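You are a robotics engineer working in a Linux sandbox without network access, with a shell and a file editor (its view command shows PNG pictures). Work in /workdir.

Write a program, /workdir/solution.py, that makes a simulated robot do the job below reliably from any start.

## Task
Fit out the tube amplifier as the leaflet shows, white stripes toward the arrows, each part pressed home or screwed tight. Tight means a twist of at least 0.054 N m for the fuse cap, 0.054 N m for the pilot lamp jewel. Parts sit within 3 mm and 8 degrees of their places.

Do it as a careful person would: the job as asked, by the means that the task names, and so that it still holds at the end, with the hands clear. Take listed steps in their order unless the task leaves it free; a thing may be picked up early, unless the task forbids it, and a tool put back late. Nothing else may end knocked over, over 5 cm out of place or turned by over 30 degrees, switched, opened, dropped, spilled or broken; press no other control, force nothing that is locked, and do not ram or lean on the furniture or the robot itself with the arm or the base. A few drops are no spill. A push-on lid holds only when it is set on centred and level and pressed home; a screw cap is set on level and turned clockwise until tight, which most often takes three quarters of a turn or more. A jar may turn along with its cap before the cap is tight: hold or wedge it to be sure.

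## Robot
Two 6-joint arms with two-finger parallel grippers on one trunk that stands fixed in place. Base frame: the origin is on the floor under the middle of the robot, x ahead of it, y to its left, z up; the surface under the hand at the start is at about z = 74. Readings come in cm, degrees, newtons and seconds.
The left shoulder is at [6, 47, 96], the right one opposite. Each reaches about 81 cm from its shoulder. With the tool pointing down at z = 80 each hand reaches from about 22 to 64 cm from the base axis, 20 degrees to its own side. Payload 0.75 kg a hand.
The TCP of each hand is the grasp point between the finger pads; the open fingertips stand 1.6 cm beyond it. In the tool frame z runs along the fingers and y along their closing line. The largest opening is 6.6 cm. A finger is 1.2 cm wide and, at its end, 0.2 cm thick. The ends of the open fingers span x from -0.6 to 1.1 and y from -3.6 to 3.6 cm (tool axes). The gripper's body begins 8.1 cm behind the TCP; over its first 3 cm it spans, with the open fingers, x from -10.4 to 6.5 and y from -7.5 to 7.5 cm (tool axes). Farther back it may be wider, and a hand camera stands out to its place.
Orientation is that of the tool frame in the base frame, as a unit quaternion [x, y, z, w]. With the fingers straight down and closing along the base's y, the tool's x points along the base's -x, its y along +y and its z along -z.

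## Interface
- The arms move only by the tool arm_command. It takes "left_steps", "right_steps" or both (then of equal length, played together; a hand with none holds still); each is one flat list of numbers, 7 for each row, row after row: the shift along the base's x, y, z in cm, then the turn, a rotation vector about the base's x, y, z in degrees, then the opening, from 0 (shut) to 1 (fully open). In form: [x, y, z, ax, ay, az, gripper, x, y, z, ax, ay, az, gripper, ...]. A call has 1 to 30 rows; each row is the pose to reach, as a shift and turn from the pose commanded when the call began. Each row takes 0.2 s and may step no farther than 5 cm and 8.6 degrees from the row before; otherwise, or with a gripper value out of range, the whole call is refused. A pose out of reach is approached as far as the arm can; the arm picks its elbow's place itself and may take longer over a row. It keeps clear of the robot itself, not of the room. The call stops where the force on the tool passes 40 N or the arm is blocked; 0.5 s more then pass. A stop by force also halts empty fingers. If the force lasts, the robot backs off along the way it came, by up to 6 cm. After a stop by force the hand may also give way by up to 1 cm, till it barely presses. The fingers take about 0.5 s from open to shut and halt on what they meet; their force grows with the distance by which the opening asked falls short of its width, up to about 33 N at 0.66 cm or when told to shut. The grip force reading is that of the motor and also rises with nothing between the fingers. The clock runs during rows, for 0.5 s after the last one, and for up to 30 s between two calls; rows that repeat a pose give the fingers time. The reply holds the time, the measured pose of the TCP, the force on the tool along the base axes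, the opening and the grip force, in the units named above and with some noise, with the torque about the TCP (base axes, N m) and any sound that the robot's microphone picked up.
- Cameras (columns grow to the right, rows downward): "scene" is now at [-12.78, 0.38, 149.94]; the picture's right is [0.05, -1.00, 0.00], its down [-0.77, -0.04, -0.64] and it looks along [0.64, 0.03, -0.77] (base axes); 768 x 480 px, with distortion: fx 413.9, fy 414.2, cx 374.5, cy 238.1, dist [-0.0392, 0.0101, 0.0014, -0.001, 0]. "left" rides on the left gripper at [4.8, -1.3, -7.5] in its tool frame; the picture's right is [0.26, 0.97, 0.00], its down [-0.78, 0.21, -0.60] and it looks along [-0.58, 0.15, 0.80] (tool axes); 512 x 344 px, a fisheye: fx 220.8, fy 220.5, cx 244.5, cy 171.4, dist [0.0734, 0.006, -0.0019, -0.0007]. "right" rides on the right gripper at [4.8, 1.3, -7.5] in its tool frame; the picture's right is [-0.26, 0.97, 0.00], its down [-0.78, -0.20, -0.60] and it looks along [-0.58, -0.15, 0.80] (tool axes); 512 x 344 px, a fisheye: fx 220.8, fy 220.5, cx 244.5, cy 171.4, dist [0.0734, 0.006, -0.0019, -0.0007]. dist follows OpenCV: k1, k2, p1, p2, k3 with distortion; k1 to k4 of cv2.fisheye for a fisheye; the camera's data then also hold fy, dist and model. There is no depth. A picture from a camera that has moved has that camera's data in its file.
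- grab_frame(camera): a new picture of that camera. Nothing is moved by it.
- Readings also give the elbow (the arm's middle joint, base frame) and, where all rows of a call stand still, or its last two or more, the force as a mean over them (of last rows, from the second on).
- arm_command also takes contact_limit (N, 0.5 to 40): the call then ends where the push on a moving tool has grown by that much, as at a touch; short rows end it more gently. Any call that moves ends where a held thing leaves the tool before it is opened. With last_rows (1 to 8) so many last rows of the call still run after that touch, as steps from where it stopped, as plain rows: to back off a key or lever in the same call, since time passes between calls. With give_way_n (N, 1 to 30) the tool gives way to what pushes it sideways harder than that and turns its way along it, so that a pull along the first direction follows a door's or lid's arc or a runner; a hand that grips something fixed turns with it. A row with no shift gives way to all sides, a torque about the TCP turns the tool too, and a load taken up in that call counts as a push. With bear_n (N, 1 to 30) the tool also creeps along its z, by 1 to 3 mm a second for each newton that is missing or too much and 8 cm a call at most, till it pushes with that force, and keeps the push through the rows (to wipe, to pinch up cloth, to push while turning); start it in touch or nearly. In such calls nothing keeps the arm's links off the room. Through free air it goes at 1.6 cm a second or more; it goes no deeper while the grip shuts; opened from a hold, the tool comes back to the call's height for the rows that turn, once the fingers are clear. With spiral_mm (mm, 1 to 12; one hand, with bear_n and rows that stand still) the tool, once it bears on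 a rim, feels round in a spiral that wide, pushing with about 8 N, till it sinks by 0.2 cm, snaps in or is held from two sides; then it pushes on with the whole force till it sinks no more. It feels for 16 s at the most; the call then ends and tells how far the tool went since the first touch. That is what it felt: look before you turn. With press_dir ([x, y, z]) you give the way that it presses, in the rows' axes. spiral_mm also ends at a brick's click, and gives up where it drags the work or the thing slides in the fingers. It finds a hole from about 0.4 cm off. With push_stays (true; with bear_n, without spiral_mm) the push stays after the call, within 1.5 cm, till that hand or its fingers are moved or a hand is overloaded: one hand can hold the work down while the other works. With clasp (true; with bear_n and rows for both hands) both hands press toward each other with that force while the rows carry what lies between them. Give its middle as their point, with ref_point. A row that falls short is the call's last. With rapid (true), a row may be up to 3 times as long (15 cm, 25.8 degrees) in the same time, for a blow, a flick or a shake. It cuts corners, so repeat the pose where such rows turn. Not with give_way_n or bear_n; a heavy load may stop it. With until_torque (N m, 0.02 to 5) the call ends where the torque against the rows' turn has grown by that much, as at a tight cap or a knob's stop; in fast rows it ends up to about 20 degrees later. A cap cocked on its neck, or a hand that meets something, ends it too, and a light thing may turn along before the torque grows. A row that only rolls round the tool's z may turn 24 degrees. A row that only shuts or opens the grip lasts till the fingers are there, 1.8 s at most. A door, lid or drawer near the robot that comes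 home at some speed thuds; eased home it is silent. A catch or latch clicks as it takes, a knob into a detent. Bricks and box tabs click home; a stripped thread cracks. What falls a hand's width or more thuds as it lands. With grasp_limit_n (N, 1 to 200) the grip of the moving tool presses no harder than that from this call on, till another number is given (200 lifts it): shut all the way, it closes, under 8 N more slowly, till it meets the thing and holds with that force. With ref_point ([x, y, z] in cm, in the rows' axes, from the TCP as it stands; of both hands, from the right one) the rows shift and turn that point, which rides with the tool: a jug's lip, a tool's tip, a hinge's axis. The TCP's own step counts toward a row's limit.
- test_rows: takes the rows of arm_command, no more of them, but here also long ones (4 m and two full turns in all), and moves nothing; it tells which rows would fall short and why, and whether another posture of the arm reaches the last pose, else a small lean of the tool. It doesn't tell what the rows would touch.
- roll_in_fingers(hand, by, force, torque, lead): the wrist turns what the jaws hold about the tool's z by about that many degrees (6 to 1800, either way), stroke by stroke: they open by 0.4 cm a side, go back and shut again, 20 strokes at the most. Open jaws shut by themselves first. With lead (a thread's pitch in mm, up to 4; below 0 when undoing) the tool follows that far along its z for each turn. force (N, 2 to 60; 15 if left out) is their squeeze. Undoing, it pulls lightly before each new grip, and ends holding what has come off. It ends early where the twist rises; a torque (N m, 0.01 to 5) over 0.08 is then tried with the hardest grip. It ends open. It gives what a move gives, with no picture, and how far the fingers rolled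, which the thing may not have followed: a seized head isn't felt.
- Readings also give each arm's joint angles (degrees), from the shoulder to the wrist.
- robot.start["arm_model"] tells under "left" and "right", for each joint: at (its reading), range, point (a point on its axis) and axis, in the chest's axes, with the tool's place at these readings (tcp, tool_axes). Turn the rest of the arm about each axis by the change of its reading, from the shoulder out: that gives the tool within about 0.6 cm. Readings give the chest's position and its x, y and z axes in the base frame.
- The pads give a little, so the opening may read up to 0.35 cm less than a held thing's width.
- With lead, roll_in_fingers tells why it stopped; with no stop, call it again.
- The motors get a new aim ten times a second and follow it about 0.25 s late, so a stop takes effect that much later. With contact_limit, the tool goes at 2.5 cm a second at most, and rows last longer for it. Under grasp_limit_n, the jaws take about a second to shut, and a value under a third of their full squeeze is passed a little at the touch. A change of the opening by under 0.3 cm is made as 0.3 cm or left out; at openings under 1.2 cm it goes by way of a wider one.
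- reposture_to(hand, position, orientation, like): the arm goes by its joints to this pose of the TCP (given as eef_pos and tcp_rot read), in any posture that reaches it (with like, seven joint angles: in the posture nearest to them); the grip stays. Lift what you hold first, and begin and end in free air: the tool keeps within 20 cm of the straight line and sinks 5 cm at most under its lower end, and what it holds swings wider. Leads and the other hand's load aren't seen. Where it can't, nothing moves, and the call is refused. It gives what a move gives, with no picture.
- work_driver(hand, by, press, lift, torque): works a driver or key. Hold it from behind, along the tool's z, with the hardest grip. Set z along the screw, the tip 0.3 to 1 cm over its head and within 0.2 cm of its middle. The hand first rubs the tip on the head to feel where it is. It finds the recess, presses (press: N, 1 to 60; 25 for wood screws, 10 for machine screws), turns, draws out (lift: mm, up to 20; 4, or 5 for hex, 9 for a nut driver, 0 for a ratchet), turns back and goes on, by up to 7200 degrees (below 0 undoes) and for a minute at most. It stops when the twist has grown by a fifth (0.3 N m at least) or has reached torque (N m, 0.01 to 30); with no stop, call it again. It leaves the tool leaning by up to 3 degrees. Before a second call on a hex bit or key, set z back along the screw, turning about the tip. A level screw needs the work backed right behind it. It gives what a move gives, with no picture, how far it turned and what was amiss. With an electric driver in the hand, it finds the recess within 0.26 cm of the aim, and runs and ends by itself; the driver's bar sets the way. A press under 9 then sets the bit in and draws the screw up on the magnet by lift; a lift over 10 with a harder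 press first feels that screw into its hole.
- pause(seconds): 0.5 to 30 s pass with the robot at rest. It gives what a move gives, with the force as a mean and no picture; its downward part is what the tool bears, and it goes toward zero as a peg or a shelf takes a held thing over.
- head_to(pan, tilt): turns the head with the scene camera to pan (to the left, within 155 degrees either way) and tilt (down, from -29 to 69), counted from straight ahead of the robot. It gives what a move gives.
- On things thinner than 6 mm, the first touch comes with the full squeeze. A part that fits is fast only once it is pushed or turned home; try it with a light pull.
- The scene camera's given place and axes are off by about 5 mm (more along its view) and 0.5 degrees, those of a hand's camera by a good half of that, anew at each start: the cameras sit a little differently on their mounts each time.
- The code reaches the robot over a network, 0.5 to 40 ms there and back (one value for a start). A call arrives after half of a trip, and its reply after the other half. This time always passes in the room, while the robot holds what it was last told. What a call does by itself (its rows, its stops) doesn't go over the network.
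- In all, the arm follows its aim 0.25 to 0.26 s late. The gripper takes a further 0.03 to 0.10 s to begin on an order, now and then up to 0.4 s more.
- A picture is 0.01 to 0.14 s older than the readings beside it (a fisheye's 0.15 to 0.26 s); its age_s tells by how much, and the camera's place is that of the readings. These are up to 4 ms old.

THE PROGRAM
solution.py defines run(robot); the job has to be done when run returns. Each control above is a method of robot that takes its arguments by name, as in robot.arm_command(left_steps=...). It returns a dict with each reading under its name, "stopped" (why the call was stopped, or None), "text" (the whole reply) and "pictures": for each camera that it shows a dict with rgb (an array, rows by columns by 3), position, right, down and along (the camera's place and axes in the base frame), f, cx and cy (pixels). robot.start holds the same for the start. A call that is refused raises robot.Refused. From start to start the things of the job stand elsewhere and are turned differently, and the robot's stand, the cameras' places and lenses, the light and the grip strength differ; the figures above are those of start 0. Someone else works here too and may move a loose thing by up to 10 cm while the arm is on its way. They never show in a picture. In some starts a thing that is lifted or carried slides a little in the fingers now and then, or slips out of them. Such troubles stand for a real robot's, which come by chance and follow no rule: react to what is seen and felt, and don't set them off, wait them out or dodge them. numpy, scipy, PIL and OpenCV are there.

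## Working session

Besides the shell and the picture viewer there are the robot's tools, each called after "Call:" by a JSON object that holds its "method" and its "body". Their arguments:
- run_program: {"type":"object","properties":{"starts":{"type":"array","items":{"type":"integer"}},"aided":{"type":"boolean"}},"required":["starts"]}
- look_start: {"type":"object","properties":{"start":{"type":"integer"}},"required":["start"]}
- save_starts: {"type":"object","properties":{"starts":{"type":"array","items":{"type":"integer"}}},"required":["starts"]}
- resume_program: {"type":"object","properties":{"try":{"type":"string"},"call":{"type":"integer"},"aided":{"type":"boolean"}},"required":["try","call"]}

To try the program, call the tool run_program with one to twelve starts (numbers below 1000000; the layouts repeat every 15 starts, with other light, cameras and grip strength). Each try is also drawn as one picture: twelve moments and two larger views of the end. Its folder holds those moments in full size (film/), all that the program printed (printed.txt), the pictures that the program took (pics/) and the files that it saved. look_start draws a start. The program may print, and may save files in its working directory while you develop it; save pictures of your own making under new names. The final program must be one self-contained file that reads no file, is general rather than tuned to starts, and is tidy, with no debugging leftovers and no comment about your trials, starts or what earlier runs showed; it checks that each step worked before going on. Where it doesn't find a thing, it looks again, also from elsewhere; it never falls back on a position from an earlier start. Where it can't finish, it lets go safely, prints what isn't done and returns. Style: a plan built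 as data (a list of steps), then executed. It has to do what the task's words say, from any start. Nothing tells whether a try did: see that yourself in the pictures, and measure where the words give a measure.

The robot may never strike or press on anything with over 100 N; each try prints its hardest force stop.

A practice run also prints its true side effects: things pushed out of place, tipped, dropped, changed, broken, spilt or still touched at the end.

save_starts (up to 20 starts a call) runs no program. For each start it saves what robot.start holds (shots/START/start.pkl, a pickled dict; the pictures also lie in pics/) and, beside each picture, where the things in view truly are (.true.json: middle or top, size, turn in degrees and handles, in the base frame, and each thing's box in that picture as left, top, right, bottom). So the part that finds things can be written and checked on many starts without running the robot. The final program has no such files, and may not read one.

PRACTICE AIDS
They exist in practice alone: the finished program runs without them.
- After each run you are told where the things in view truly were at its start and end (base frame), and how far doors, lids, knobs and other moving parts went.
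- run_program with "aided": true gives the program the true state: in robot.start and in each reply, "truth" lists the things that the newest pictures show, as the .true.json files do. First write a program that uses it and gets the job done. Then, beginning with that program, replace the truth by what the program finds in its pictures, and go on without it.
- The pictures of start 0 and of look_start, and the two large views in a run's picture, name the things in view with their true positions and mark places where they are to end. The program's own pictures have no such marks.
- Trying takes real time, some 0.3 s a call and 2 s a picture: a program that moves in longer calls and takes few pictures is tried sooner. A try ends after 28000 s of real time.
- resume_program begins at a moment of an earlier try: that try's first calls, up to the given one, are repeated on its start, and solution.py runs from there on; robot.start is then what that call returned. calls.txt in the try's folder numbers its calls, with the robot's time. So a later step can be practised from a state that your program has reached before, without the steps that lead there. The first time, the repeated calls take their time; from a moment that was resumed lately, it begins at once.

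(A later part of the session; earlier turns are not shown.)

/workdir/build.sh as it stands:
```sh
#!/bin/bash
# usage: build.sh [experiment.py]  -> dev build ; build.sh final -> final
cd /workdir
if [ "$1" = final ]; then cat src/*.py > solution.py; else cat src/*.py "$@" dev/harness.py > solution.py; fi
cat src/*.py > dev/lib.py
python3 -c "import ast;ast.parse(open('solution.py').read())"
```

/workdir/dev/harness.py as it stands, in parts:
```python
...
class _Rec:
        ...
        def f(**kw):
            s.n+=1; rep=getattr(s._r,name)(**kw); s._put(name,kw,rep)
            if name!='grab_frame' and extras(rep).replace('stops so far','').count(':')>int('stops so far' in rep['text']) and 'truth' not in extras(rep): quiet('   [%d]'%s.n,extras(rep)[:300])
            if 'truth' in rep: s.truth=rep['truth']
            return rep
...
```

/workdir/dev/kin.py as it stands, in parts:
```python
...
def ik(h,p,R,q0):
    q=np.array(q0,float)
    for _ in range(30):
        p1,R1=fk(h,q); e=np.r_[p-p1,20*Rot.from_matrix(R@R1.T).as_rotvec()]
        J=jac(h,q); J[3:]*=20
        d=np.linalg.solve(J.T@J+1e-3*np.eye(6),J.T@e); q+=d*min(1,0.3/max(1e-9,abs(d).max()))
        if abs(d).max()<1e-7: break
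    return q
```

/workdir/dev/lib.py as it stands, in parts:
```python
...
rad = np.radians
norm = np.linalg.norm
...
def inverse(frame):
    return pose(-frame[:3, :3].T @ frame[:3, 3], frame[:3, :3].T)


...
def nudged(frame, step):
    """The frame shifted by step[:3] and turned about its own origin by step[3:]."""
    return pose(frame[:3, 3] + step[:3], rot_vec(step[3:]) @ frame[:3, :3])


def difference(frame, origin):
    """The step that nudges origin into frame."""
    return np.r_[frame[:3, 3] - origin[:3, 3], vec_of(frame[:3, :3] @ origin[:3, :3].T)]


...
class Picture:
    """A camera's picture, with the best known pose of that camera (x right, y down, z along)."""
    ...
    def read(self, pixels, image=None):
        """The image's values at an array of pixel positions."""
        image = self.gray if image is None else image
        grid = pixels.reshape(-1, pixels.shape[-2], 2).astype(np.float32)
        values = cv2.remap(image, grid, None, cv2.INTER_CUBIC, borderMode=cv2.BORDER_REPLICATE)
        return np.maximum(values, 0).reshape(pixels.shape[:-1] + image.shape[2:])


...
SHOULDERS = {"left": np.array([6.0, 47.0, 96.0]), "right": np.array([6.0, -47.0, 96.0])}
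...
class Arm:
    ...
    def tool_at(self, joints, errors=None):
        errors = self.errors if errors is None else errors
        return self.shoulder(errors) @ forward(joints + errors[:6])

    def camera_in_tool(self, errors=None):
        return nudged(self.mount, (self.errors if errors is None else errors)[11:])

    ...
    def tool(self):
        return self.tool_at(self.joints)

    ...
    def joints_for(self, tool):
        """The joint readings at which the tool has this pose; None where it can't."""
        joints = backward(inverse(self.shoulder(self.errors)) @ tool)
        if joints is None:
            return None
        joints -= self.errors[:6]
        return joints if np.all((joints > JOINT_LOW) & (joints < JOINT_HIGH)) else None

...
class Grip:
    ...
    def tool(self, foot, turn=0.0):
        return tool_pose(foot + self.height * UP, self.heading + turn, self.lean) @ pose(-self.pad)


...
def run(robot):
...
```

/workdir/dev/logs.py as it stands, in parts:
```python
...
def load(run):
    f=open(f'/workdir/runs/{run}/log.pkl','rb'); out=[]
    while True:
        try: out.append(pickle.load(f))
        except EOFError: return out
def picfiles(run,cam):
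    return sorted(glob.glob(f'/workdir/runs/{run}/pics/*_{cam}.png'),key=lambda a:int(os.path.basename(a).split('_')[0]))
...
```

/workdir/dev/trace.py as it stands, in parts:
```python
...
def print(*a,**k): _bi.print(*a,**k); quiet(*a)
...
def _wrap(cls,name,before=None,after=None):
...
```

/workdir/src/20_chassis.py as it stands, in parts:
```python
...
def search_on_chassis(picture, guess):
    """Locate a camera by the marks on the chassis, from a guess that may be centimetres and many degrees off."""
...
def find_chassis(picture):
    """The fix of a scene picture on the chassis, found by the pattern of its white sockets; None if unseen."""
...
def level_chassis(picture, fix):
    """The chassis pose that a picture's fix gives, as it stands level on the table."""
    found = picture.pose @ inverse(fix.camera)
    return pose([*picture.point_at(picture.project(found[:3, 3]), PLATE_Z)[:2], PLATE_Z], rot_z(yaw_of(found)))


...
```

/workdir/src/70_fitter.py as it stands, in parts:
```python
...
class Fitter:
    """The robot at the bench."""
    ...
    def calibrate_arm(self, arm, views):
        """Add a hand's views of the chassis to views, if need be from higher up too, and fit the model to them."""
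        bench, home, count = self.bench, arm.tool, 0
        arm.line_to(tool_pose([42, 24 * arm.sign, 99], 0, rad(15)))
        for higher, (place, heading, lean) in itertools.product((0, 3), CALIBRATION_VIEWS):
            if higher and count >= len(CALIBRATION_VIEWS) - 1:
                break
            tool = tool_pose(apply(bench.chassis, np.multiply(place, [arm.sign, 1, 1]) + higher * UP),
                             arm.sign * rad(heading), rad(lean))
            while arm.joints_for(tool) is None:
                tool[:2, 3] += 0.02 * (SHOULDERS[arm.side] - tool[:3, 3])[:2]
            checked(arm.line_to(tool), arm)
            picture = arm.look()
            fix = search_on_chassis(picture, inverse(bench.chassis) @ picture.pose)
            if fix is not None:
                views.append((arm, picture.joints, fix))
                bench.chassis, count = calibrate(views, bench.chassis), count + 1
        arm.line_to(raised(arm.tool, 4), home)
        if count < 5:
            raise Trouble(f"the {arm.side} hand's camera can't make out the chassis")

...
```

```bash
cd /workdir && python3 - <<'EOF'
p='src/70_fitter.py'; s=open(p).read()
old='''            while arm.joints_for(tool) is None:
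                tool[:2, 3] += 0.02 * (SHOULDERS[arm.side] - tool[:3, 3])[:2]
            checked'''
new='''            for _ in range(30):
                if arm.joints_for(tool) is None:
                    tool[:2, 3] += 0.02 * (SHOULDERS[arm.side] - tool[:3, 3])[:2]
            checked'''
assert old in s
open(p,'w').write(s.replace(old,new))
EOF
cat > dev/e50.py <<'EOF'

PLAN=[]
_cal=Fitter.calibrate_arm
def _calibrate_arm(s,arm,views):
    _cal(s,arm,views)
    if arm.side=='right':
        o=[]
        for a in s.arms:
            d=np.array([difference(inverse(s.bench.chassis)@a.tool_at(j)@a.camera_in_tool(),f.camera) for b,j,f in views if b is a])
            o.append('%s n%d minmarks %d res %.2fcm %.2f° err %s'%(a.side[0],len(d),min(f.marks for b,j,f in views if b is a),np.median(norm(d[:,:3],axis=1)),np.degrees(np.median(norm(d[:,3:],axis=1))),np.degrees(a.errors[:6]).round(0).astype(int)))
        print(' | '.join(o))
Fitter.calibrate_arm=_calibrate_arm
_wrap(Fitter,'survey',None,lambda r,s:print('parts',len(s.bench.parts)))
EOF
./build.sh dev/trace.py dev/go_on.py dev/e50.py
```

```text
(no output)
```

Call:
{"method": "run_program", "body": {"starts": [122,129,130,131,132,133,134,135,136,137,138,139]}}

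```text
start 122: the program ran to its end; ended at 90 s after 42 calls; force stops 0; side effects: none; picture: runs/042_start122/film.png
truly, at the start (base frame, cm): amplifier chassis middle [55.7, 9.6, 80.1], turned -84.0 degrees; power tube middle [65.2, 48.9, 80.2], turned -90.0 degrees; power tube middle [63.0, 42.9, 80.2], turned -145.0 degrees; power tube middle [60.8, 36.9, 80.2], turned -110.0 degrees; power tube middle [59.6, 51.0, 80.2], turned -55.0 degrees; rectifier tube middle [67.1, -25.9, 81.0], turned -124.0 degrees; plug-in capacitor middle [68.2, -19.2, 79.2], turned -69.0 degrees; plug-in capacitor middle [66.1, -32.0, 79.2], turned -149.0 degrees; preamp tube middle [57.4, 45.0, 78.3], turned -130.0 degrees; tube shield middle [31.3, 26.9, 77.1], turned -89.0 degrees; control knob middle [29.6, -8.5, 75.0], turned -93.0 degrees; preamp tube middle [55.2, 38.9, 78.3], turned -70.0 degrees; tube shield middle [37.3, 33.5, 77.1], turned -96.0 degrees; control knob middle [28.7, -15.3, 75.0], turned -65.0 degrees; preamp tube middle [49.9, 40.8, 78.3], turned -100.0 degrees; tube shield middle [32.2, 44.4, 77.1], turned -59.0 degrees
truly, at the end (base frame, cm): amplifier chassis middle [55.7, 9.6, 80.1], turned -84.0 degrees; power tube middle [65.2, 48.9, 80.2], turned -90.0 degrees; power tube middle [63.0, 42.9, 80.2], turned -145.0 degrees; power tube middle [60.8, 36.9, 80.2], turned -110.0 degrees; power tube middle [59.6, 51.0, 80.2], turned -55.0 degrees; rectifier tube middle [67.1, -25.9, 81.0], turned -124.0 degrees; plug-in capacitor middle [68.2, -19.2, 79.2], turned -69.0 degrees; plug-in capacitor middle [66.1, -32.0, 79.2], turned -149.0 degrees; preamp tube middle [57.4, 45.0, 78.3], turned -130.0 degrees; tube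 shield middle [31.3, 26.9, 77.1], turned -89.0 degrees; control knob middle [29.6, -8.5, 75.0], turned -93.0 degrees; preamp tube middle [55.2, 38.9, 78.3], turned -70.0 degrees; tube shield middle [37.3, 33.5, 77.1], turned -96.0 degrees; control knob middle [28.7, -15.3, 75.0], turned -65.0 degrees; preamp tube middle [49.9, 40.8, 78.3], turned -100.0 degrees; tube shield middle [32.2, 44.4, 77.1], turned -59.0 degrees
l n8 minmarks 5 res 0.06cm 0.18° err [-2  0  0  4 -1  3] | r n8 minmarks 12 res 0.04cm 0.11° err [ 0  0  0 -1  2 -1]
parts 19
All parts are fitted.
real time 174, cpu 31, calls 42

start 129: the program ran to its end; ended at 92 s after 42 calls; force stops 0; side effects: none; picture: runs/042_start129/film.png
truly, at the start (base frame, cm): amplifier chassis middle [57.6, -3.0, 80.1], turned -94.0 degrees; power tube middle [59.7, 37.1, 80.2], turned -58.0 degrees; power tube middle [61.0, 30.8, 80.2], turned -113.0 degrees; power tube middle [62.4, 24.6, 80.2], turned -78.0 degrees; power tube middle [53.8, 35.8, 80.2], turned -23.0 degrees; rectifier tube middle [59.7, -36.9, 81.0], turned -105.0 degrees; plug-in capacitor middle [58.5, -30.2, 79.2], turned -50.0 degrees; plug-in capacitor middle [60.8, -43.0, 79.2], turned -130.0 degrees; preamp tube middle [55.2, 29.5, 78.3], turned -98.0 degrees; tube shield middle [31.7, 14.3, 77.1], turned -92.0 degrees; control knob middle [38.2, -15.9, 75.0], turned -92.0 degrees; preamp tube middle [56.5, 23.3, 78.3], turned -38.0 degrees; tube shield middle [38.8, 25.2, 77.1], turned -99.0 degrees; control knob middle [37.8, -24.1, 75.0], turned -114.0 degrees; preamp tube middle [51.1, 22.1, 78.3], turned -68.0 degrees; tube shield middle [32.6, 21.7, 77.1], turned -112.0 degrees
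truly, at the end (base frame, cm): amplifier chassis middle [57.6, -3.0, 80.1], turned -94.0 degrees; power tube middle [59.7, 37.1, 80.2], turned -58.0 degrees; power tube middle [61.0, 30.8, 80.2], turned -113.0 degrees; power tube middle [62.4, 24.6, 80.2], turned -78.0 degrees; power tube middle [53.8, 35.8, 80.2], turned -23.0 degrees; rectifier tube middle [59.7, -36.9, 81.0], turned -105.0 degrees; plug-in capacitor middle [58.5, -30.2, 79.2], turned -50.0 degrees; plug-in capacitor middle [60.8, -43.0, 79.2], turned -130.0 degrees; preamp tube middle [55.2, 29.5, 78.3], turned -98.0 degrees; tube shield middle [31.7, 14.3, 77.1], turned -92.0 degrees; control knob middle [38.2, -15.9, 75.0], turned -92.0 degrees; preamp tube middle [56.5, 23.3, 78.3], turned -38.0 degrees; tube shield middle [38.8, 25.2, 77.1], turned -99.0 degrees; control knob middle [37.8, -24.1, 75.0], turned -114.0 degrees; preamp tube middle [51.1, 22.1, 78.3], turned -68.0 degrees; tube shield middle [32.6, 21.7, 77.1], turned -112.0 degrees
l n8 minmarks 5 res 0.09cm 0.20° err [ 0  1 -1  2  2 -1] | r n8 minmarks 15 res 0.07cm 0.15° err [ 1  0  0 -1  0  2]
parts 19
All parts are fitted.
real time 183, cpu 32, calls 42

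start 130: the program ran to its end; ended at 92 s after 42 calls; force stops 0; side effects: none; picture: runs/042_start130/film.png
truly, at the start (base frame, cm): amplifier chassis middle [58.1, -2.6, 80.1], turned -84.0 degrees; power tube middle [65.5, 39.3, 80.2], turned -63.0 degrees; power tube middle [66.3, 32.9, 80.2], turned -118.0 degrees; power tube middle [67.1, 26.5, 80.2], turned -83.0 degrees; power tube middle [59.6, 38.5, 80.2], turned -28.0 degrees; rectifier tube middle [63.2, -36.2, 81.0], turned -109.0 degrees; plug-in capacitor middle [62.4, -29.4, 79.2], turned -54.0 degrees; plug-in capacitor middle [63.9, -42.3, 79.2], turned -134.0 degrees; preamp tube middle [60.3, 32.2, 78.3], turned -103.0 degrees; tube shield middle [37.4, 23.9, 77.1], turned -57.0 degrees; control knob middle [32.8, -21.5, 75.0], turned -73.0 degrees; preamp tube middle [61.1, 25.8, 78.3], turned -43.0 degrees; tube shield middle [43.0, 19.9, 77.1], turned -73.0 degrees; control knob middle [46.7, -34.9, 75.0], turned -111.0 degrees; preamp tube middle [55.5, 25.1, 78.3], turned -73.0 degrees; tube shield middle [45.8, 28.5, 77.1], turned -88.0 degrees
truly, at the end (base frame, cm): amplifier chassis middle [58.1, -2.6, 80.1], turned -84.0 degrees; power tube middle [65.5, 39.3, 80.2], turned -63.0 degrees; power tube middle [66.3, 32.9, 80.2], turned -118.0 degrees; power tube middle [67.1, 26.5, 80.2], turned -83.0 degrees; power tube middle [59.6, 38.5, 80.2], turned -28.0 degrees; rectifier tube middle [63.2, -36.2, 81.0], turned -109.0 degrees; plug-in capacitor middle [62.4, -29.4, 79.2], turned -54.0 degrees; plug-in capacitor middle [63.9, -42.3, 79.2], turned -134.0 degrees; preamp tube middle [60.3, 32.2, 78.3], turned -103.0 degrees; tube shield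 middle [37.4, 23.9, 77.1], turned -57.0 degrees; control knob middle [32.8, -21.5, 75.0], turned -73.0 degrees; preamp tube middle [61.1, 25.8, 78.3], turned -43.0 degrees; tube shield middle [43.0, 19.9, 77.1], turned -73.0 degrees; control knob middle [46.7, -34.9, 75.0], turned -111.0 degrees; preamp tube middle [55.5, 25.1, 78.3], turned -73.0 degrees; tube shield middle [45.8, 28.5, 77.1], turned -88.0 degrees
l n8 minmarks 5 res 0.06cm 0.13° err [0 0 0 1 1 1] | r n8 minmarks 14 res 0.05cm 0.10° err [-1  0  0  2  1  4]
parts 19
All parts are fitted.
real time 177, cpu 32, calls 42

start 131: the program ran to its end; ended at 91 s after 42 calls; force stops 0; side effects: none; picture: runs/042_start131/film.png
truly, at the start (base frame, cm): amplifier chassis middle [55.0, -2.1, 80.1], turned -91.0 degrees; power tube middle [62.1, 37.1, 80.2], turned -76.0 degrees; power tube middle [61.4, 30.7, 80.2], turned -131.0 degrees; power tube middle [60.8, 24.3, 80.2], turned -96.0 degrees; power tube middle [56.1, 37.7, 80.2], turned -41.0 degrees; rectifier tube middle [59.1, -36.2, 81.0], turned -107.0 degrees; plug-in capacitor middle [58.2, -29.4, 79.2], turned -52.0 degrees; plug-in capacitor middle [59.9, -42.3, 79.2], turned -132.0 degrees; preamp tube middle [55.5, 31.3, 78.3], turned -116.0 degrees; tube shield middle [33.4, 16.8, 77.1], turned -115.0 degrees; control knob middle [34.0, -24.1, 75.0], turned -55.0 degrees; preamp tube middle [54.8, 25.0, 78.3], turned -56.0 degrees; tube shield middle [34.1, 29.9, 77.1], turned -77.0 degrees; control knob middle [27.3, -20.1, 75.0], turned -103.0 degrees; preamp tube middle [49.2, 25.5, 78.3], turned -86.0 degrees; tube shield middle [32.0, 22.4, 77.1], turned -75.0 degrees
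truly, at the end (base frame, cm): amplifier chassis middle [55.0, -2.1, 80.1], turned -91.0 degrees; power tube middle [62.1, 37.1, 80.2], turned -76.0 degrees; power tube middle [61.4, 30.7, 80.2], turned -131.0 degrees; power tube middle [60.8, 24.3, 80.2], turned -96.0 degrees; power tube middle [56.1, 37.7, 80.2], turned -41.0 degrees; rectifier tube middle [59.1, -36.2, 81.0], turned -107.0 degrees; plug-in capacitor middle [58.2, -29.4, 79.2], turned -52.0 degrees; plug-in capacitor middle [59.9, -42.3, 79.2], turned -132.0 degrees; preamp tube middle [55.5, 31.3, 78.3], turned -116.0 degrees; tube shield middle [33.4, 16.8, 77.1], turned -115.0 degrees; control knob middle [34.0, -24.1, 75.0], turned -55.0 degrees; preamp tube middle [54.8, 25.0, 78.3], turned -56.0 degrees; tube shield middle [34.1, 29.9, 77.1], turned -77.0 degrees; control knob middle [27.3, -20.1, 75.0], turned -103.0 degrees; preamp tube middle [49.2, 25.5, 78.3], turned -86.0 degrees; tube shield middle [32.0, 22.4, 77.1], turned -75.0 degrees
l n8 minmarks 7 res 0.05cm 0.08° err [ 0  0  0  0 -2  3] | r n8 minmarks 13 res 0.04cm 0.09° err [-1  0  0  1  0 -1]
parts 19
All parts are fitted.
real time 177, cpu 32, calls 42

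start 132: the program ran to its end; ended at 92 s after 42 calls; force stops 0; side effects: none; picture: runs/042_start132/film.png
truly, at the start (base frame, cm): amplifier chassis middle [46.8, -1.3, 80.1], turned -96.0 degrees; power tube middle [58.4, 40.6, 80.2], turned -69.0 degrees; power tube middle [58.5, 34.2, 80.2], turned -124.0 degrees; power tube middle [58.7, 27.8, 80.2], turned -89.0 degrees; power tube middle [52.4, 40.5, 80.2], turned -34.0 degrees; rectifier tube middle [65.6, -33.4, 81.0], turned -123.0 degrees; plug-in capacitor middle [66.6, -26.6, 79.2], turned -68.0 degrees; plug-in capacitor middle [64.7, -39.5, 79.2], turned -148.0 degrees; preamp tube middle [52.5, 34.1, 78.3], turned -109.0 degrees; tube shield middle [37.1, 23.4, 77.1], turned -67.0 degrees; control knob middle [52.1, -26.2, 75.0], turned -105.0 degrees; preamp tube middle [52.7, 27.7, 78.3], turned -49.0 degrees; tube shield middle [28.6, 21.1, 77.1], turned -91.0 degrees; control knob middle [38.8, -24.2, 75.0], turned -74.0 degrees; preamp tube middle [47.1, 27.5, 78.3], turned -79.0 degrees; tube shield middle [53.1, 21.2, 77.1], turned -73.0 degrees
truly, at the end (base frame, cm): amplifier chassis middle [46.8, -1.3, 80.1], turned -96.0 degrees; power tube middle [58.4, 40.6, 80.2], turned -69.0 degrees; power tube middle [58.5, 34.2, 80.2], turned -124.0 degrees; power tube middle [58.7, 27.8, 80.2], turned -89.0 degrees; power tube middle [52.4, 40.5, 80.2], turned -34.0 degrees; rectifier tube middle [65.6, -33.4, 81.0], turned -123.0 degrees; plug-in capacitor middle [66.6, -26.6, 79.2], turned -68.0 degrees; plug-in capacitor middle [64.7, -39.5, 79.2], turned -148.0 degrees; preamp tube middle [52.5, 34.1, 78.3], turned -109.0 degrees; tube shield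 middle [37.1, 23.4, 77.1], turned -67.0 degrees; control knob middle [52.1, -26.2, 75.0], turned -105.0 degrees; preamp tube middle [52.7, 27.7, 78.3], turned -49.0 degrees; tube shield middle [28.6, 21.1, 77.1], turned -91.0 degrees; control knob middle [38.8, -24.2, 75.0], turned -74.0 degrees; preamp tube middle [47.1, 27.5, 78.3], turned -79.0 degrees; tube shield middle [53.1, 21.2, 77.1], turned -73.0 degrees
l n8 minmarks 7 res 0.05cm 0.17° err [ 1  0  0 -2  2  4] | r n8 minmarks 16 res 0.03cm 0.12° err [ 0  0  0  2  0 -3]
parts 19
All parts are fitted.
real time 185, cpu 32, calls 42

start 133: the program ran to its end; ended at 92 s after 42 calls; force stops 0; side effects: none; picture: runs/042_start133/film.png
truly, at the start (base frame, cm): amplifier chassis middle [52.2, -1.7, 80.1], turned -87.0 degrees; power tube middle [61.5, 42.1, 80.2], turned -63.0 degrees; power tube middle [62.3, 35.8, 80.2], turned -118.0 degrees; power tube middle [63.1, 29.4, 80.2], turned -83.0 degrees; power tube middle [55.5, 41.4, 80.2], turned -28.0 degrees; rectifier tube middle [65.7, -33.7, 81.0], turned -129.0 degrees; plug-in capacitor middle [67.3, -27.1, 79.2], turned -74.0 degrees; plug-in capacitor middle [64.2, -39.8, 79.2], turned -154.0 degrees; preamp tube middle [56.3, 35.0, 78.3], turned -103.0 degrees; tube shield middle [36.1, 21.0, 77.1], turned -101.0 degrees; control knob middle [34.4, -13.9, 75.0], turned -113.0 degrees; preamp tube middle [57.1, 28.7, 78.3], turned -43.0 degrees; tube shield middle [39.1, 27.5, 77.1], turned -106.0 degrees; control knob middle [50.3, -36.2, 75.0], turned -54.0 degrees; preamp tube middle [51.6, 28.0, 78.3], turned -73.0 degrees; tube shield middle [30.9, 24.5, 77.1], turned -124.0 degrees
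truly, at the end (base frame, cm): amplifier chassis middle [52.2, -1.7, 80.1], turned -87.0 degrees; power tube middle [61.5, 42.1, 80.2], turned -63.0 degrees; power tube middle [62.3, 35.8, 80.2], turned -118.0 degrees; power tube middle [63.1, 29.4, 80.2], turned -83.0 degrees; power tube middle [55.5, 41.4, 80.2], turned -28.0 degrees; rectifier tube middle [65.7, -33.7, 81.0], turned -129.0 degrees; plug-in capacitor middle [67.3, -27.1, 79.2], turned -74.0 degrees; plug-in capacitor middle [64.2, -39.8, 79.2], turned -154.0 degrees; preamp tube middle [56.3, 35.0, 78.3], turned -103.0 degrees; tube shield middle [36.1, 21.0, 77.1], turned -101.0 degrees; control knob middle [34.4, -13.9, 75.0], turned -113.0 degrees; preamp tube middle [57.1, 28.7, 78.3], turned -43.0 degrees; tube shield middle [39.1, 27.5, 77.1], turned -106.0 degrees; control knob middle [50.3, -36.2, 75.0], turned -54.0 degrees; preamp tube middle [51.6, 28.0, 78.3], turned -73.0 degrees; tube shield middle [30.9, 24.5, 77.1], turned -124.0 degrees
l n8 minmarks 8 res 0.06cm 0.10° err [-1  0  0  2 -1  0] | r n8 minmarks 11 res 0.03cm 0.09° err [ 1  0  0 -3  0  1]
parts 19
All parts are fitted.
real time 181, cpu 33, calls 42

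start 134: the program ran to its end; ended at 92 s after 42 calls; force stops 0; side effects: none; picture: runs/042_start134/film.png
truly, at the start (base frame, cm): amplifier chassis middle [55.9, -2.4, 80.1], turned -86.0 degrees; power tube middle [69.0, 37.8, 80.2], turned -92.0 degrees; power tube middle [66.5, 31.8, 80.2], turned -147.0 degrees; power tube middle [64.1, 25.9, 80.2], turned -112.0 degrees; power tube middle [63.4, 40.0, 80.2], turned -57.0 degrees; rectifier tube middle [64.9, -36.2, 81.0], turned -109.0 degrees; plug-in capacitor middle [64.2, -29.4, 79.2], turned -54.0 degrees; plug-in capacitor middle [65.6, -42.3, 79.2], turned -134.0 degrees; preamp tube middle [61.0, 34.1, 78.3], turned -132.0 degrees; tube shield middle [32.1, 17.9, 77.1], turned -63.0 degrees; control knob middle [35.0, -13.4, 75.0], turned -63.0 degrees; preamp tube middle [58.6, 28.2, 78.3], turned -72.0 degrees; tube shield middle [35.4, 24.5, 77.1], turned -62.0 degrees; control knob middle [33.0, -26.6, 75.0], turned -55.0 degrees; preamp tube middle [53.4, 30.3, 78.3], turned -102.0 degrees; tube shield middle [41.3, 29.8, 77.1], turned -65.0 degrees
truly, at the end (base frame, cm): amplifier chassis middle [55.9, -2.4, 80.1], turned -86.0 degrees; power tube middle [69.0, 37.8, 80.2], turned -92.0 degrees; power tube middle [66.5, 31.8, 80.2], turned -147.0 degrees; power tube middle [64.1, 25.9, 80.2], turned -112.0 degrees; power tube middle [63.4, 40.0, 80.2], turned -57.0 degrees; rectifier tube middle [64.9, -36.2, 81.0], turned -109.0 degrees; plug-in capacitor middle [64.2, -29.4, 79.2], turned -54.0 degrees; plug-in capacitor middle [65.6, -42.3, 79.2], turned -134.0 degrees; preamp tube middle [61.0, 34.1, 78.3], turned -132.0 degrees; tube shield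 middle [32.1, 17.9, 77.1], turned -63.0 degrees; control knob middle [35.0, -13.4, 75.0], turned -63.0 degrees; preamp tube middle [58.6, 28.2, 78.3], turned -72.0 degrees; tube shield middle [35.4, 24.5, 77.1], turned -62.0 degrees; control knob middle [33.0, -26.6, 75.0], turned -55.0 degrees; preamp tube middle [53.4, 30.3, 78.3], turned -102.0 degrees; tube shield middle [41.3, 29.8, 77.1], turned -65.0 degrees
l n8 minmarks 5 res 0.05cm 0.11° err [ 0  0  0 -1  0  6] | r n8 minmarks 14 res 0.04cm 0.13° err [ 0  0 -1 -1  3 -2]
parts 19
All parts are fitted.
real time 172, cpu 32, calls 42

start 135: the program ran to its end; ended at 93 s after 42 calls; force stops 0; side effects: none; picture: runs/042_start135/film.png
truly, at the start (base frame, cm): amplifier chassis middle [47.4, 8.9, 80.1], turned -89.0 degrees; power tube middle [66.8, 47.5, 80.2], turned -79.0 degrees; power tube middle [65.8, 41.1, 80.2], turned -134.0 degrees; power tube middle [64.9, 34.8, 80.2], turned -99.0 degrees; power tube middle [60.8, 48.3, 80.2], turned -44.0 degrees; rectifier tube middle [69.7, -23.5, 81.0], turned -112.0 degrees; plug-in capacitor middle [69.3, -16.7, 79.2], turned -57.0 degrees; plug-in capacitor middle [70.1, -29.7, 79.2], turned -137.0 degrees; preamp tube middle [59.9, 42.0, 78.3], turned -119.0 degrees; tube shield middle [28.8, 26.9, 77.1], turned -113.0 degrees; control knob middle [34.4, -13.6, 75.0], turned -103.0 degrees; preamp tube middle [58.9, 35.7, 78.3], turned -59.0 degrees; tube shield middle [46.5, 42.5, 77.1], turned -65.0 degrees; control knob middle [53.8, -27.0, 75.0], turned -65.0 degrees; preamp tube middle [53.4, 36.5, 78.3], turned -89.0 degrees; tube shield middle [42.9, 31.2, 77.1], turned -113.0 degrees
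truly, at the end (base frame, cm): amplifier chassis middle [47.4, 8.9, 80.1], turned -89.0 degrees; power tube middle [66.8, 47.5, 80.2], turned -79.0 degrees; power tube middle [65.8, 41.1, 80.2], turned -134.0 degrees; power tube middle [64.9, 34.8, 80.2], turned -99.0 degrees; power tube middle [60.8, 48.3, 80.2], turned -44.0 degrees; rectifier tube middle [69.7, -23.5, 81.0], turned -112.0 degrees; plug-in capacitor middle [69.3, -16.7, 79.2], turned -57.0 degrees; plug-in capacitor middle [70.1, -29.7, 79.2], turned -137.0 degrees; preamp tube middle [59.9, 42.0, 78.3], turned -119.0 degrees; tube shield middle [28.8, 26.9, 77.1], turned -113.0 degrees; control knob middle [34.4, -13.6, 75.0], turned -103.0 degrees; preamp tube middle [58.9, 35.7, 78.3], turned -59.0 degrees; tube shield middle [46.5, 42.5, 77.1], turned -65.0 degrees; control knob middle [53.8, -27.0, 75.0], turned -65.0 degrees; preamp tube middle [53.4, 36.5, 78.3], turned -89.0 degrees; tube shield middle [42.9, 31.2, 77.1], turned -113.0 degrees
l n8 minmarks 10 res 0.05cm 0.11° err [0 0 0 0 0 0] | r n8 minmarks 13 res 0.03cm 0.11° err [0 0 0 0 0 0]
parts 19
All parts are fitted.
real time 184, cpu 33, calls 42

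start 136: the program ran to its end; ended at 92 s after 42 calls; force stops 0; side effects: none; picture: runs/042_start136/film.png
truly, at the start (base frame, cm): amplifier chassis middle [55.1, 1.3, 80.1], turned -90.0 degrees; glass fuse middle [61.2, -31.1, 76.0], turned -95.0 degrees; power tube middle [62.0, 37.1, 80.2], turned -69.0 degrees; power tube middle [62.1, 30.7, 80.2], turned -124.0 degrees; power tube middle [62.3, 24.3, 80.2], turned -89.0 degrees; power tube middle [56.0, 36.9, 80.2], turned -34.0 degrees; rectifier tube middle [66.6, -35.0, 81.0], turned -120.0 degrees; plug-in capacitor middle [67.2, -28.2, 79.2], turned -65.0 degrees; plug-in capacitor middle [66.0, -41.1, 79.2], turned -145.0 degrees; preamp tube middle [56.1, 30.5, 78.3], turned -109.0 degrees; tube shield middle [32.4, 12.0, 77.1], turned -125.0 degrees; control knob middle [34.2, -19.8, 75.0], turned -114.0 degrees; preamp tube middle [56.3, 24.1, 78.3], turned -49.0 degrees; tube shield middle [35.6, 20.4, 77.1], turned -74.0 degrees; control knob middle [52.9, -32.1, 75.0], turned -124.0 degrees; preamp tube middle [50.7, 24.0, 78.3], turned -79.0 degrees
truly, at the end (base frame, cm): amplifier chassis middle [55.1, 1.3, 80.1], turned -90.0 degrees; power tube middle [62.0, 37.1, 80.2], turned -69.0 degrees; power tube middle [62.1, 30.7, 80.2], turned -124.0 degrees; power tube middle [62.3, 24.3, 80.2], turned -89.0 degrees; power tube middle [56.0, 36.9, 80.2], turned -34.0 degrees; rectifier tube middle [66.6, -35.0, 81.0], turned -120.0 degrees; plug-in capacitor middle [67.2, -28.2, 79.2], turned -65.0 degrees; plug-in capacitor middle [66.0, -41.1, 79.2], turned -145.0 degrees; preamp tube middle [56.1, 30.5, 78.3], turned -109.0 degrees; tube shield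 middle [32.4, 12.0, 77.1], turned -125.0 degrees; control knob middle [34.2, -19.8, 75.0], turned -114.0 degrees; preamp tube middle [56.3, 24.1, 78.3], turned -49.0 degrees; tube shield middle [35.6, 20.4, 77.1], turned -74.0 degrees; control knob middle [52.9, -32.1, 75.0], turned -124.0 degrees; preamp tube middle [50.7, 24.0, 78.3], turned -79.0 degrees; tube shield middle [29.8, 25.0, 77.1], turned -98.0 degrees
l n8 minmarks 10 res 0.07cm 0.20° err [ 0  0  0 -1 -1 -2] | r n8 minmarks 13 res 0.06cm 0.17° err [ 0  0  0 -1  0  1]
parts 19
All parts are fitted.
real time 181, cpu 32, calls 42

start 137: the program ran to its end; ended at 89 s after 42 calls; force stops 0; side effects: none; picture: runs/042_start137/film.png
truly, at the start (base frame, cm): amplifier chassis middle [55.7, 9.6, 80.1], turned -84.0 degrees; power tube middle [65.2, 48.9, 80.2], turned -90.0 degrees; power tube middle [63.0, 42.9, 80.2], turned -145.0 degrees; power tube middle [60.8, 36.9, 80.2], turned -110.0 degrees; power tube middle [59.6, 51.0, 80.2], turned -55.0 degrees; rectifier tube middle [67.1, -25.9, 81.0], turned -124.0 degrees; plug-in capacitor middle [68.2, -19.2, 79.2], turned -69.0 degrees; plug-in capacitor middle [66.1, -32.0, 79.2], turned -149.0 degrees; preamp tube middle [57.4, 45.0, 78.3], turned -130.0 degrees; tube shield middle [31.3, 26.9, 77.1], turned -89.0 degrees; control knob middle [29.6, -8.5, 75.0], turned -93.0 degrees; preamp tube middle [55.2, 38.9, 78.3], turned -70.0 degrees; tube shield middle [37.3, 33.5, 77.1], turned -96.0 degrees; control knob middle [28.7, -15.3, 75.0], turned -65.0 degrees; preamp tube middle [49.9, 40.8, 78.3], turned -100.0 degrees; tube shield middle [32.2, 44.4, 77.1], turned -59.0 degrees
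truly, at the end (base frame, cm): amplifier chassis middle [55.7, 9.6, 80.1], turned -84.0 degrees; power tube middle [65.2, 48.9, 80.2], turned -90.0 degrees; power tube middle [63.0, 42.9, 80.2], turned -145.0 degrees; power tube middle [60.8, 36.9, 80.2], turned -110.0 degrees; power tube middle [59.6, 51.0, 80.2], turned -55.0 degrees; rectifier tube middle [67.1, -25.9, 81.0], turned -124.0 degrees; plug-in capacitor middle [68.2, -19.2, 79.2], turned -69.0 degrees; plug-in capacitor middle [66.1, -32.0, 79.2], turned -149.0 degrees; preamp tube middle [57.4, 45.0, 78.3], turned -130.0 degrees; tube shield middle [31.3, 26.9, 77.1], turned -89.0 degrees; control knob middle [29.6, -8.5, 75.0], turned -93.0 degrees; preamp tube middle [55.2, 38.9, 78.3], turned -70.0 degrees; tube shield middle [37.3, 33.5, 77.1], turned -96.0 degrees; control knob middle [28.7, -15.3, 75.0], turned -65.0 degrees; preamp tube middle [49.9, 40.8, 78.3], turned -100.0 degrees; tube shield middle [32.2, 44.4, 77.1], turned -59.0 degrees
l n8 minmarks 6 res 0.06cm 0.15° err [-2  0  0  4 -1  3] | r n8 minmarks 11 res 0.06cm 0.16° err [ 0  0  0 -1  1  0]
parts 19
All parts are fitted.
real time 167, cpu 30, calls 42

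start 138: the program ran to its end; ended at 90 s after 42 calls; force stops 0; side effects: none; picture: runs/042_start138/film.png
truly, at the start (base frame, cm): amplifier chassis middle [50.4, -0.7, 80.1], turned -77.0 degrees; glass fuse middle [53.5, -28.7, 76.0], turned -95.0 degrees; power tube middle [59.4, 40.9, 80.2], turned -73.0 degrees; power tube middle [59.0, 34.5, 80.2], turned -128.0 degrees; power tube middle [58.7, 28.1, 80.2], turned -93.0 degrees; power tube middle [53.4, 41.3, 80.2], turned -38.0 degrees; rectifier tube middle [58.9, -32.6, 81.0], turned -120.0 degrees; plug-in capacitor middle [59.4, -25.8, 79.2], turned -65.0 degrees; plug-in capacitor middle [58.3, -38.7, 79.2], turned -145.0 degrees; preamp tube middle [53.1, 34.9, 78.3], turned -113.0 degrees; tube shield middle [30.5, 19.2, 77.1], turned -59.0 degrees; control knob middle [29.0, -13.0, 75.0], turned -74.0 degrees; preamp tube middle [52.7, 28.5, 78.3], turned -53.0 degrees; tube shield middle [39.2, 25.5, 77.1], turned -85.0 degrees; control knob middle [38.5, -27.4, 75.0], turned -88.0 degrees; preamp tube middle [47.1, 28.8, 78.3], turned -83.0 degrees
truly, at the end (base frame, cm): amplifier chassis middle [50.4, -0.7, 80.1], turned -77.0 degrees; power tube middle [59.4, 40.9, 80.2], turned -73.0 degrees; power tube middle [59.0, 34.5, 80.2], turned -128.0 degrees; power tube middle [58.7, 28.1, 80.2], turned -93.0 degrees; power tube middle [53.4, 41.3, 80.2], turned -38.0 degrees; rectifier tube middle [58.9, -32.6, 81.0], turned -120.0 degrees; plug-in capacitor middle [59.4, -25.8, 79.2], turned -65.0 degrees; plug-in capacitor middle [58.3, -38.7, 79.2], turned -145.0 degrees; preamp tube middle [53.1, 34.9, 78.3], turned -113.0 degrees; tube shield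 middle [30.5, 19.2, 77.1], turned -59.0 degrees; control knob middle [29.0, -13.0, 75.0], turned -74.0 degrees; preamp tube middle [52.7, 28.5, 78.3], turned -53.0 degrees; tube shield middle [39.2, 25.5, 77.1], turned -85.0 degrees; control knob middle [38.5, -27.4, 75.0], turned -88.0 degrees; preamp tube middle [47.1, 28.8, 78.3], turned -83.0 degrees; tube shield middle [30.8, 34.4, 77.1], turned -74.0 degrees
l n8 minmarks 6 res 0.10cm 0.18° err [ 0  0  0  1  1 -2] | r n8 minmarks 11 res 0.04cm 0.08° err [ 1  0  0 -1  1  2]
parts 19
All parts are fitted.
real time 175, cpu 31, calls 42

start 139: the program ran to its end; ended at 91 s after 42 calls; force stops 0; side effects: none; picture: runs/042_start139/film.png
truly, at the start (base frame, cm): amplifier chassis middle [49.8, -2.7, 80.1], turned -89.0 degrees; glass fuse middle [53.6, -32.9, 76.0], turned -83.0 degrees; power tube middle [66.0, 39.0, 80.2], turned -87.0 degrees; power tube middle [64.2, 32.8, 80.2], turned -142.0 degrees; power tube middle [62.4, 26.7, 80.2], turned -107.0 degrees; power tube middle [60.3, 40.7, 80.2], turned -52.0 degrees; rectifier tube middle [59.6, -35.6, 81.0], turned -108.0 degrees; plug-in capacitor middle [58.8, -28.9, 79.2], turned -53.0 degrees; plug-in capacitor middle [60.3, -41.8, 79.2], turned -133.0 degrees; preamp tube middle [58.5, 34.5, 78.3], turned -127.0 degrees; tube shield middle [39.7, 23.9, 77.1], turned -105.0 degrees; control knob middle [29.2, -13.6, 75.0], turned -65.0 degrees; preamp tube middle [56.7, 28.4, 78.3], turned -67.0 degrees; tube shield middle [34.6, 15.3, 77.1], turned -114.0 degrees; control knob middle [38.7, -25.6, 75.0], turned -102.0 degrees; preamp tube middle [51.3, 30.0, 78.3], turned -97.0 degrees
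truly, at the end (base frame, cm): amplifier chassis middle [49.8, -2.7, 80.1], turned -89.0 degrees; power tube middle [66.0, 39.0, 80.2], turned -87.0 degrees; power tube middle [64.2, 32.8, 80.2], turned -142.0 degrees; power tube middle [62.4, 26.7, 80.2], turned -107.0 degrees; power tube middle [60.3, 40.7, 80.2], turned -52.0 degrees; rectifier tube middle [59.6, -35.6, 81.0], turned -108.0 degrees; plug-in capacitor middle [58.8, -28.9, 79.2], turned -53.0 degrees; plug-in capacitor middle [60.3, -41.8, 79.2], turned -133.0 degrees; preamp tube middle [58.5, 34.5, 78.3], turned -127.0 degrees; tube shield middle [39.7, 23.9, 77.1], turned -105.0 degrees; control knob middle [29.2, -13.6, 75.0], turned -65.0 degrees; preamp tube middle [56.7, 28.4, 78.3], turned -67.0 degrees; tube shield middle [34.6, 15.3, 77.1], turned -114.0 degrees; control knob middle [38.7, -25.6, 75.0], turned -102.0 degrees; preamp tube middle [51.3, 30.0, 78.3], turned -97.0 degrees; tube shield middle [32.2, 26.9, 77.1], turned -117.0 degrees
l n8 minmarks 8 res 0.08cm 0.17° err [-1  1 -1  3 -1  1] | r n8 minmarks 12 res 0.02cm 0.07° err [ 0  0  0 -2 -1  6]
parts 19
All parts are fitted.
real time 175, cpu 31, calls 42
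```

```bash
cd /workdir; echo; for d in runs/03[3-9]_* runs/040_*; do n=$(grep -v -e "real time" -e "All parts" $d/printed.txt | head -4 | cut -c1-110 | tr '\n' ';'); [ -n "$n" ] && echo "$(basename $d): $n"; done
```

```text
033_start67: lean 0 truth None;12 0 ff 14.4 stroke 78 twist 0.019 lag 0.32 [-0.03  0.02  0.1 ]  None;12 0 ff 10.0 stroke 138 twist 0.096 lag 0.33 [ 0.04 -0.03 -0.07]  None;12 0 ff 10.0 stroke 138 twist 0.006 lag 0.01 [-0.    0.01  0.06]  None;
033_start71: lean -6 truth None;12 0 ff 14.5 stroke 78 twist -0.028 lag 0.39 [-0.3  -0.15 -0.03]  None;12 0 ff 9.6 stroke 162 twist -0.012 lag 0.25 [ 0.07  0.03 -0.09]  None;12 0 ff 9.6 stroke 162 twist 0.027 lag 0.48 [-0.05  0.   -0.01]  None;
033_start72: lean -12 truth None;12 0 ff 14.3 stroke 78 twist 0.043 lag -0.02 [-0.06 -0.01  0.04]  None;12 0 ff 9.9 stroke 156 twist 0.061 lag 0.28 [-0.04 -0.02 -0.1 ]  None;12 0 ff 9.6 stroke 156 twist 0.038 lag 0.17 [ 0.   -0.08 -0.08]  None;
034_start78: fit: the shield is not where it was;
034_start79: fit: the capacitor does not snap in;fit: the knob is not where it was;
034_start81: fit: the preamp tube is not where it was;fit: the preamp tube is not where it was;fit: the preamp tube is not where it was;fit: the preamp tube is not where it was;
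034_start82: fit: the right arm was stopped: stopped in row 4 (right hand): the held thing left the tool; the commanded pos;fit: the knob is not where it was;
034_start85: fit: the shield is not where it was;fit: the jewel is not where it was;
035_start91: fit: the power tube does not find its seat;
036_start100: fit: the shield is not where it was;fit: the shield is not where it was;fit: the jewel is not where it was;
036_start96: fit: the fuse is not where it was;
037_start88: fit: the right arm was stopped: stopped in row 6 (right hand): the held thing left the tool; the commanded pos;
038_start104: fit: there is no free way for the right arm;fit: there is no free way for the right arm;fit: there is no free way for the right arm;fit: there is no free way for the right arm;
038_start95: fit: there is no free way for the right arm;
039_start107: fit: the right arm was stopped: stopped in row 8 (right hand): the force on the tool passed its limit at 40 N ;
039_start109: fit: the fuse cap is not where it was;
039_start110: fit: the knob is not where it was;
040_start119: fit: the preamp tube is not where it was;
040_start122: set_up: the left hand's camera can't make out the chassis;Not done: the power tube at 2.9, 1.0 cm from the middle of the chassis.;Not done: the power tube at -2.9, 1.0 cm from the middle of the chassis.;Not done: the power tube at -8.7, 1.0 cm from the middle of the chassis.;
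040_start124: fit: the knob is not where it was;
```

```bash
cd /workdir && ./build.sh final && cat > dev/t53.py <<'EOF'
from logs import *
import json,time
from multiprocessing import Pool
def pic(f):
    j=json.load(open(f[:-4]+'.json')); return Picture({**j,'rgb':cv2.imread(f)[...,::-1]})
def one(run):
    cv2.setNumThreads(1); rng=np.random.default_rng(int(run[-3:]))
    out=[]
    sc=pic(picfiles(run,'scene')[1]); fx=find_chassis(sc); ch=level_chassis(sc,fx)
    for cam in('left','right'):
        for f in picfiles(run,cam)[1:9]:
            p=pic(f); g=inverse(ch)@p.pose
            ref=search_on_chassis(p,g)
            if ref is None: continue
            for deg in (8,11):
                u=rng.normal(size=3); v=rng.normal(size=3)*[1,1,.4]
                fix=search_on_chassis(p,nudged(ref.camera,np.r_[2*v/norm(v),rad(deg)*u/norm(u)]))
                d=None if fix is None else difference(fix.camera,ref.camera)
                out.append((deg,'none' if d is None else 'ok' if norm(d[:3])<.4 and norm(d[3:])<rad(1.2) else 'wrong %d/%d %.1f %.1f'%(fix.marks,ref.marks,norm(d[:3]),np.degrees(norm(d[3:])))))
    return out
if __name__=='__main__':
    import collections
    with Pool(2) as P: print(collections.Counter(sum(P.map(one,sys.argv[1:]),[])))
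EOF
cd dev && OMP_NUM_THREADS=1 python3 t53.py $(cd ../runs; ls -d 042_*)
```

```text
Counter({(8, 'ok'): 186, (11, 'ok'): 148, (11, 'none'): 37, (8, 'none'): 4, (11, 'wrong 4/23 3.2 10.9'): 1, (11, 'wrong 4/47 1.9 18.1'): 1, (11, 'wrong 4/33 2.3 14.0'): 1, (11, 'wrong 21/41 6.2 0.8'): 1, (11, 'wrong 5/37 5.6 5.2'): 1, (8, 'wrong 4/17 5.3 2.6'): 1, (11, 'wrong 6/24 4.2 4.9'): 1, (8, 'wrong 6/11 5.8 0.6'): 1, (11, 'wrong 4/21 2.5 8.5'): 1})
```

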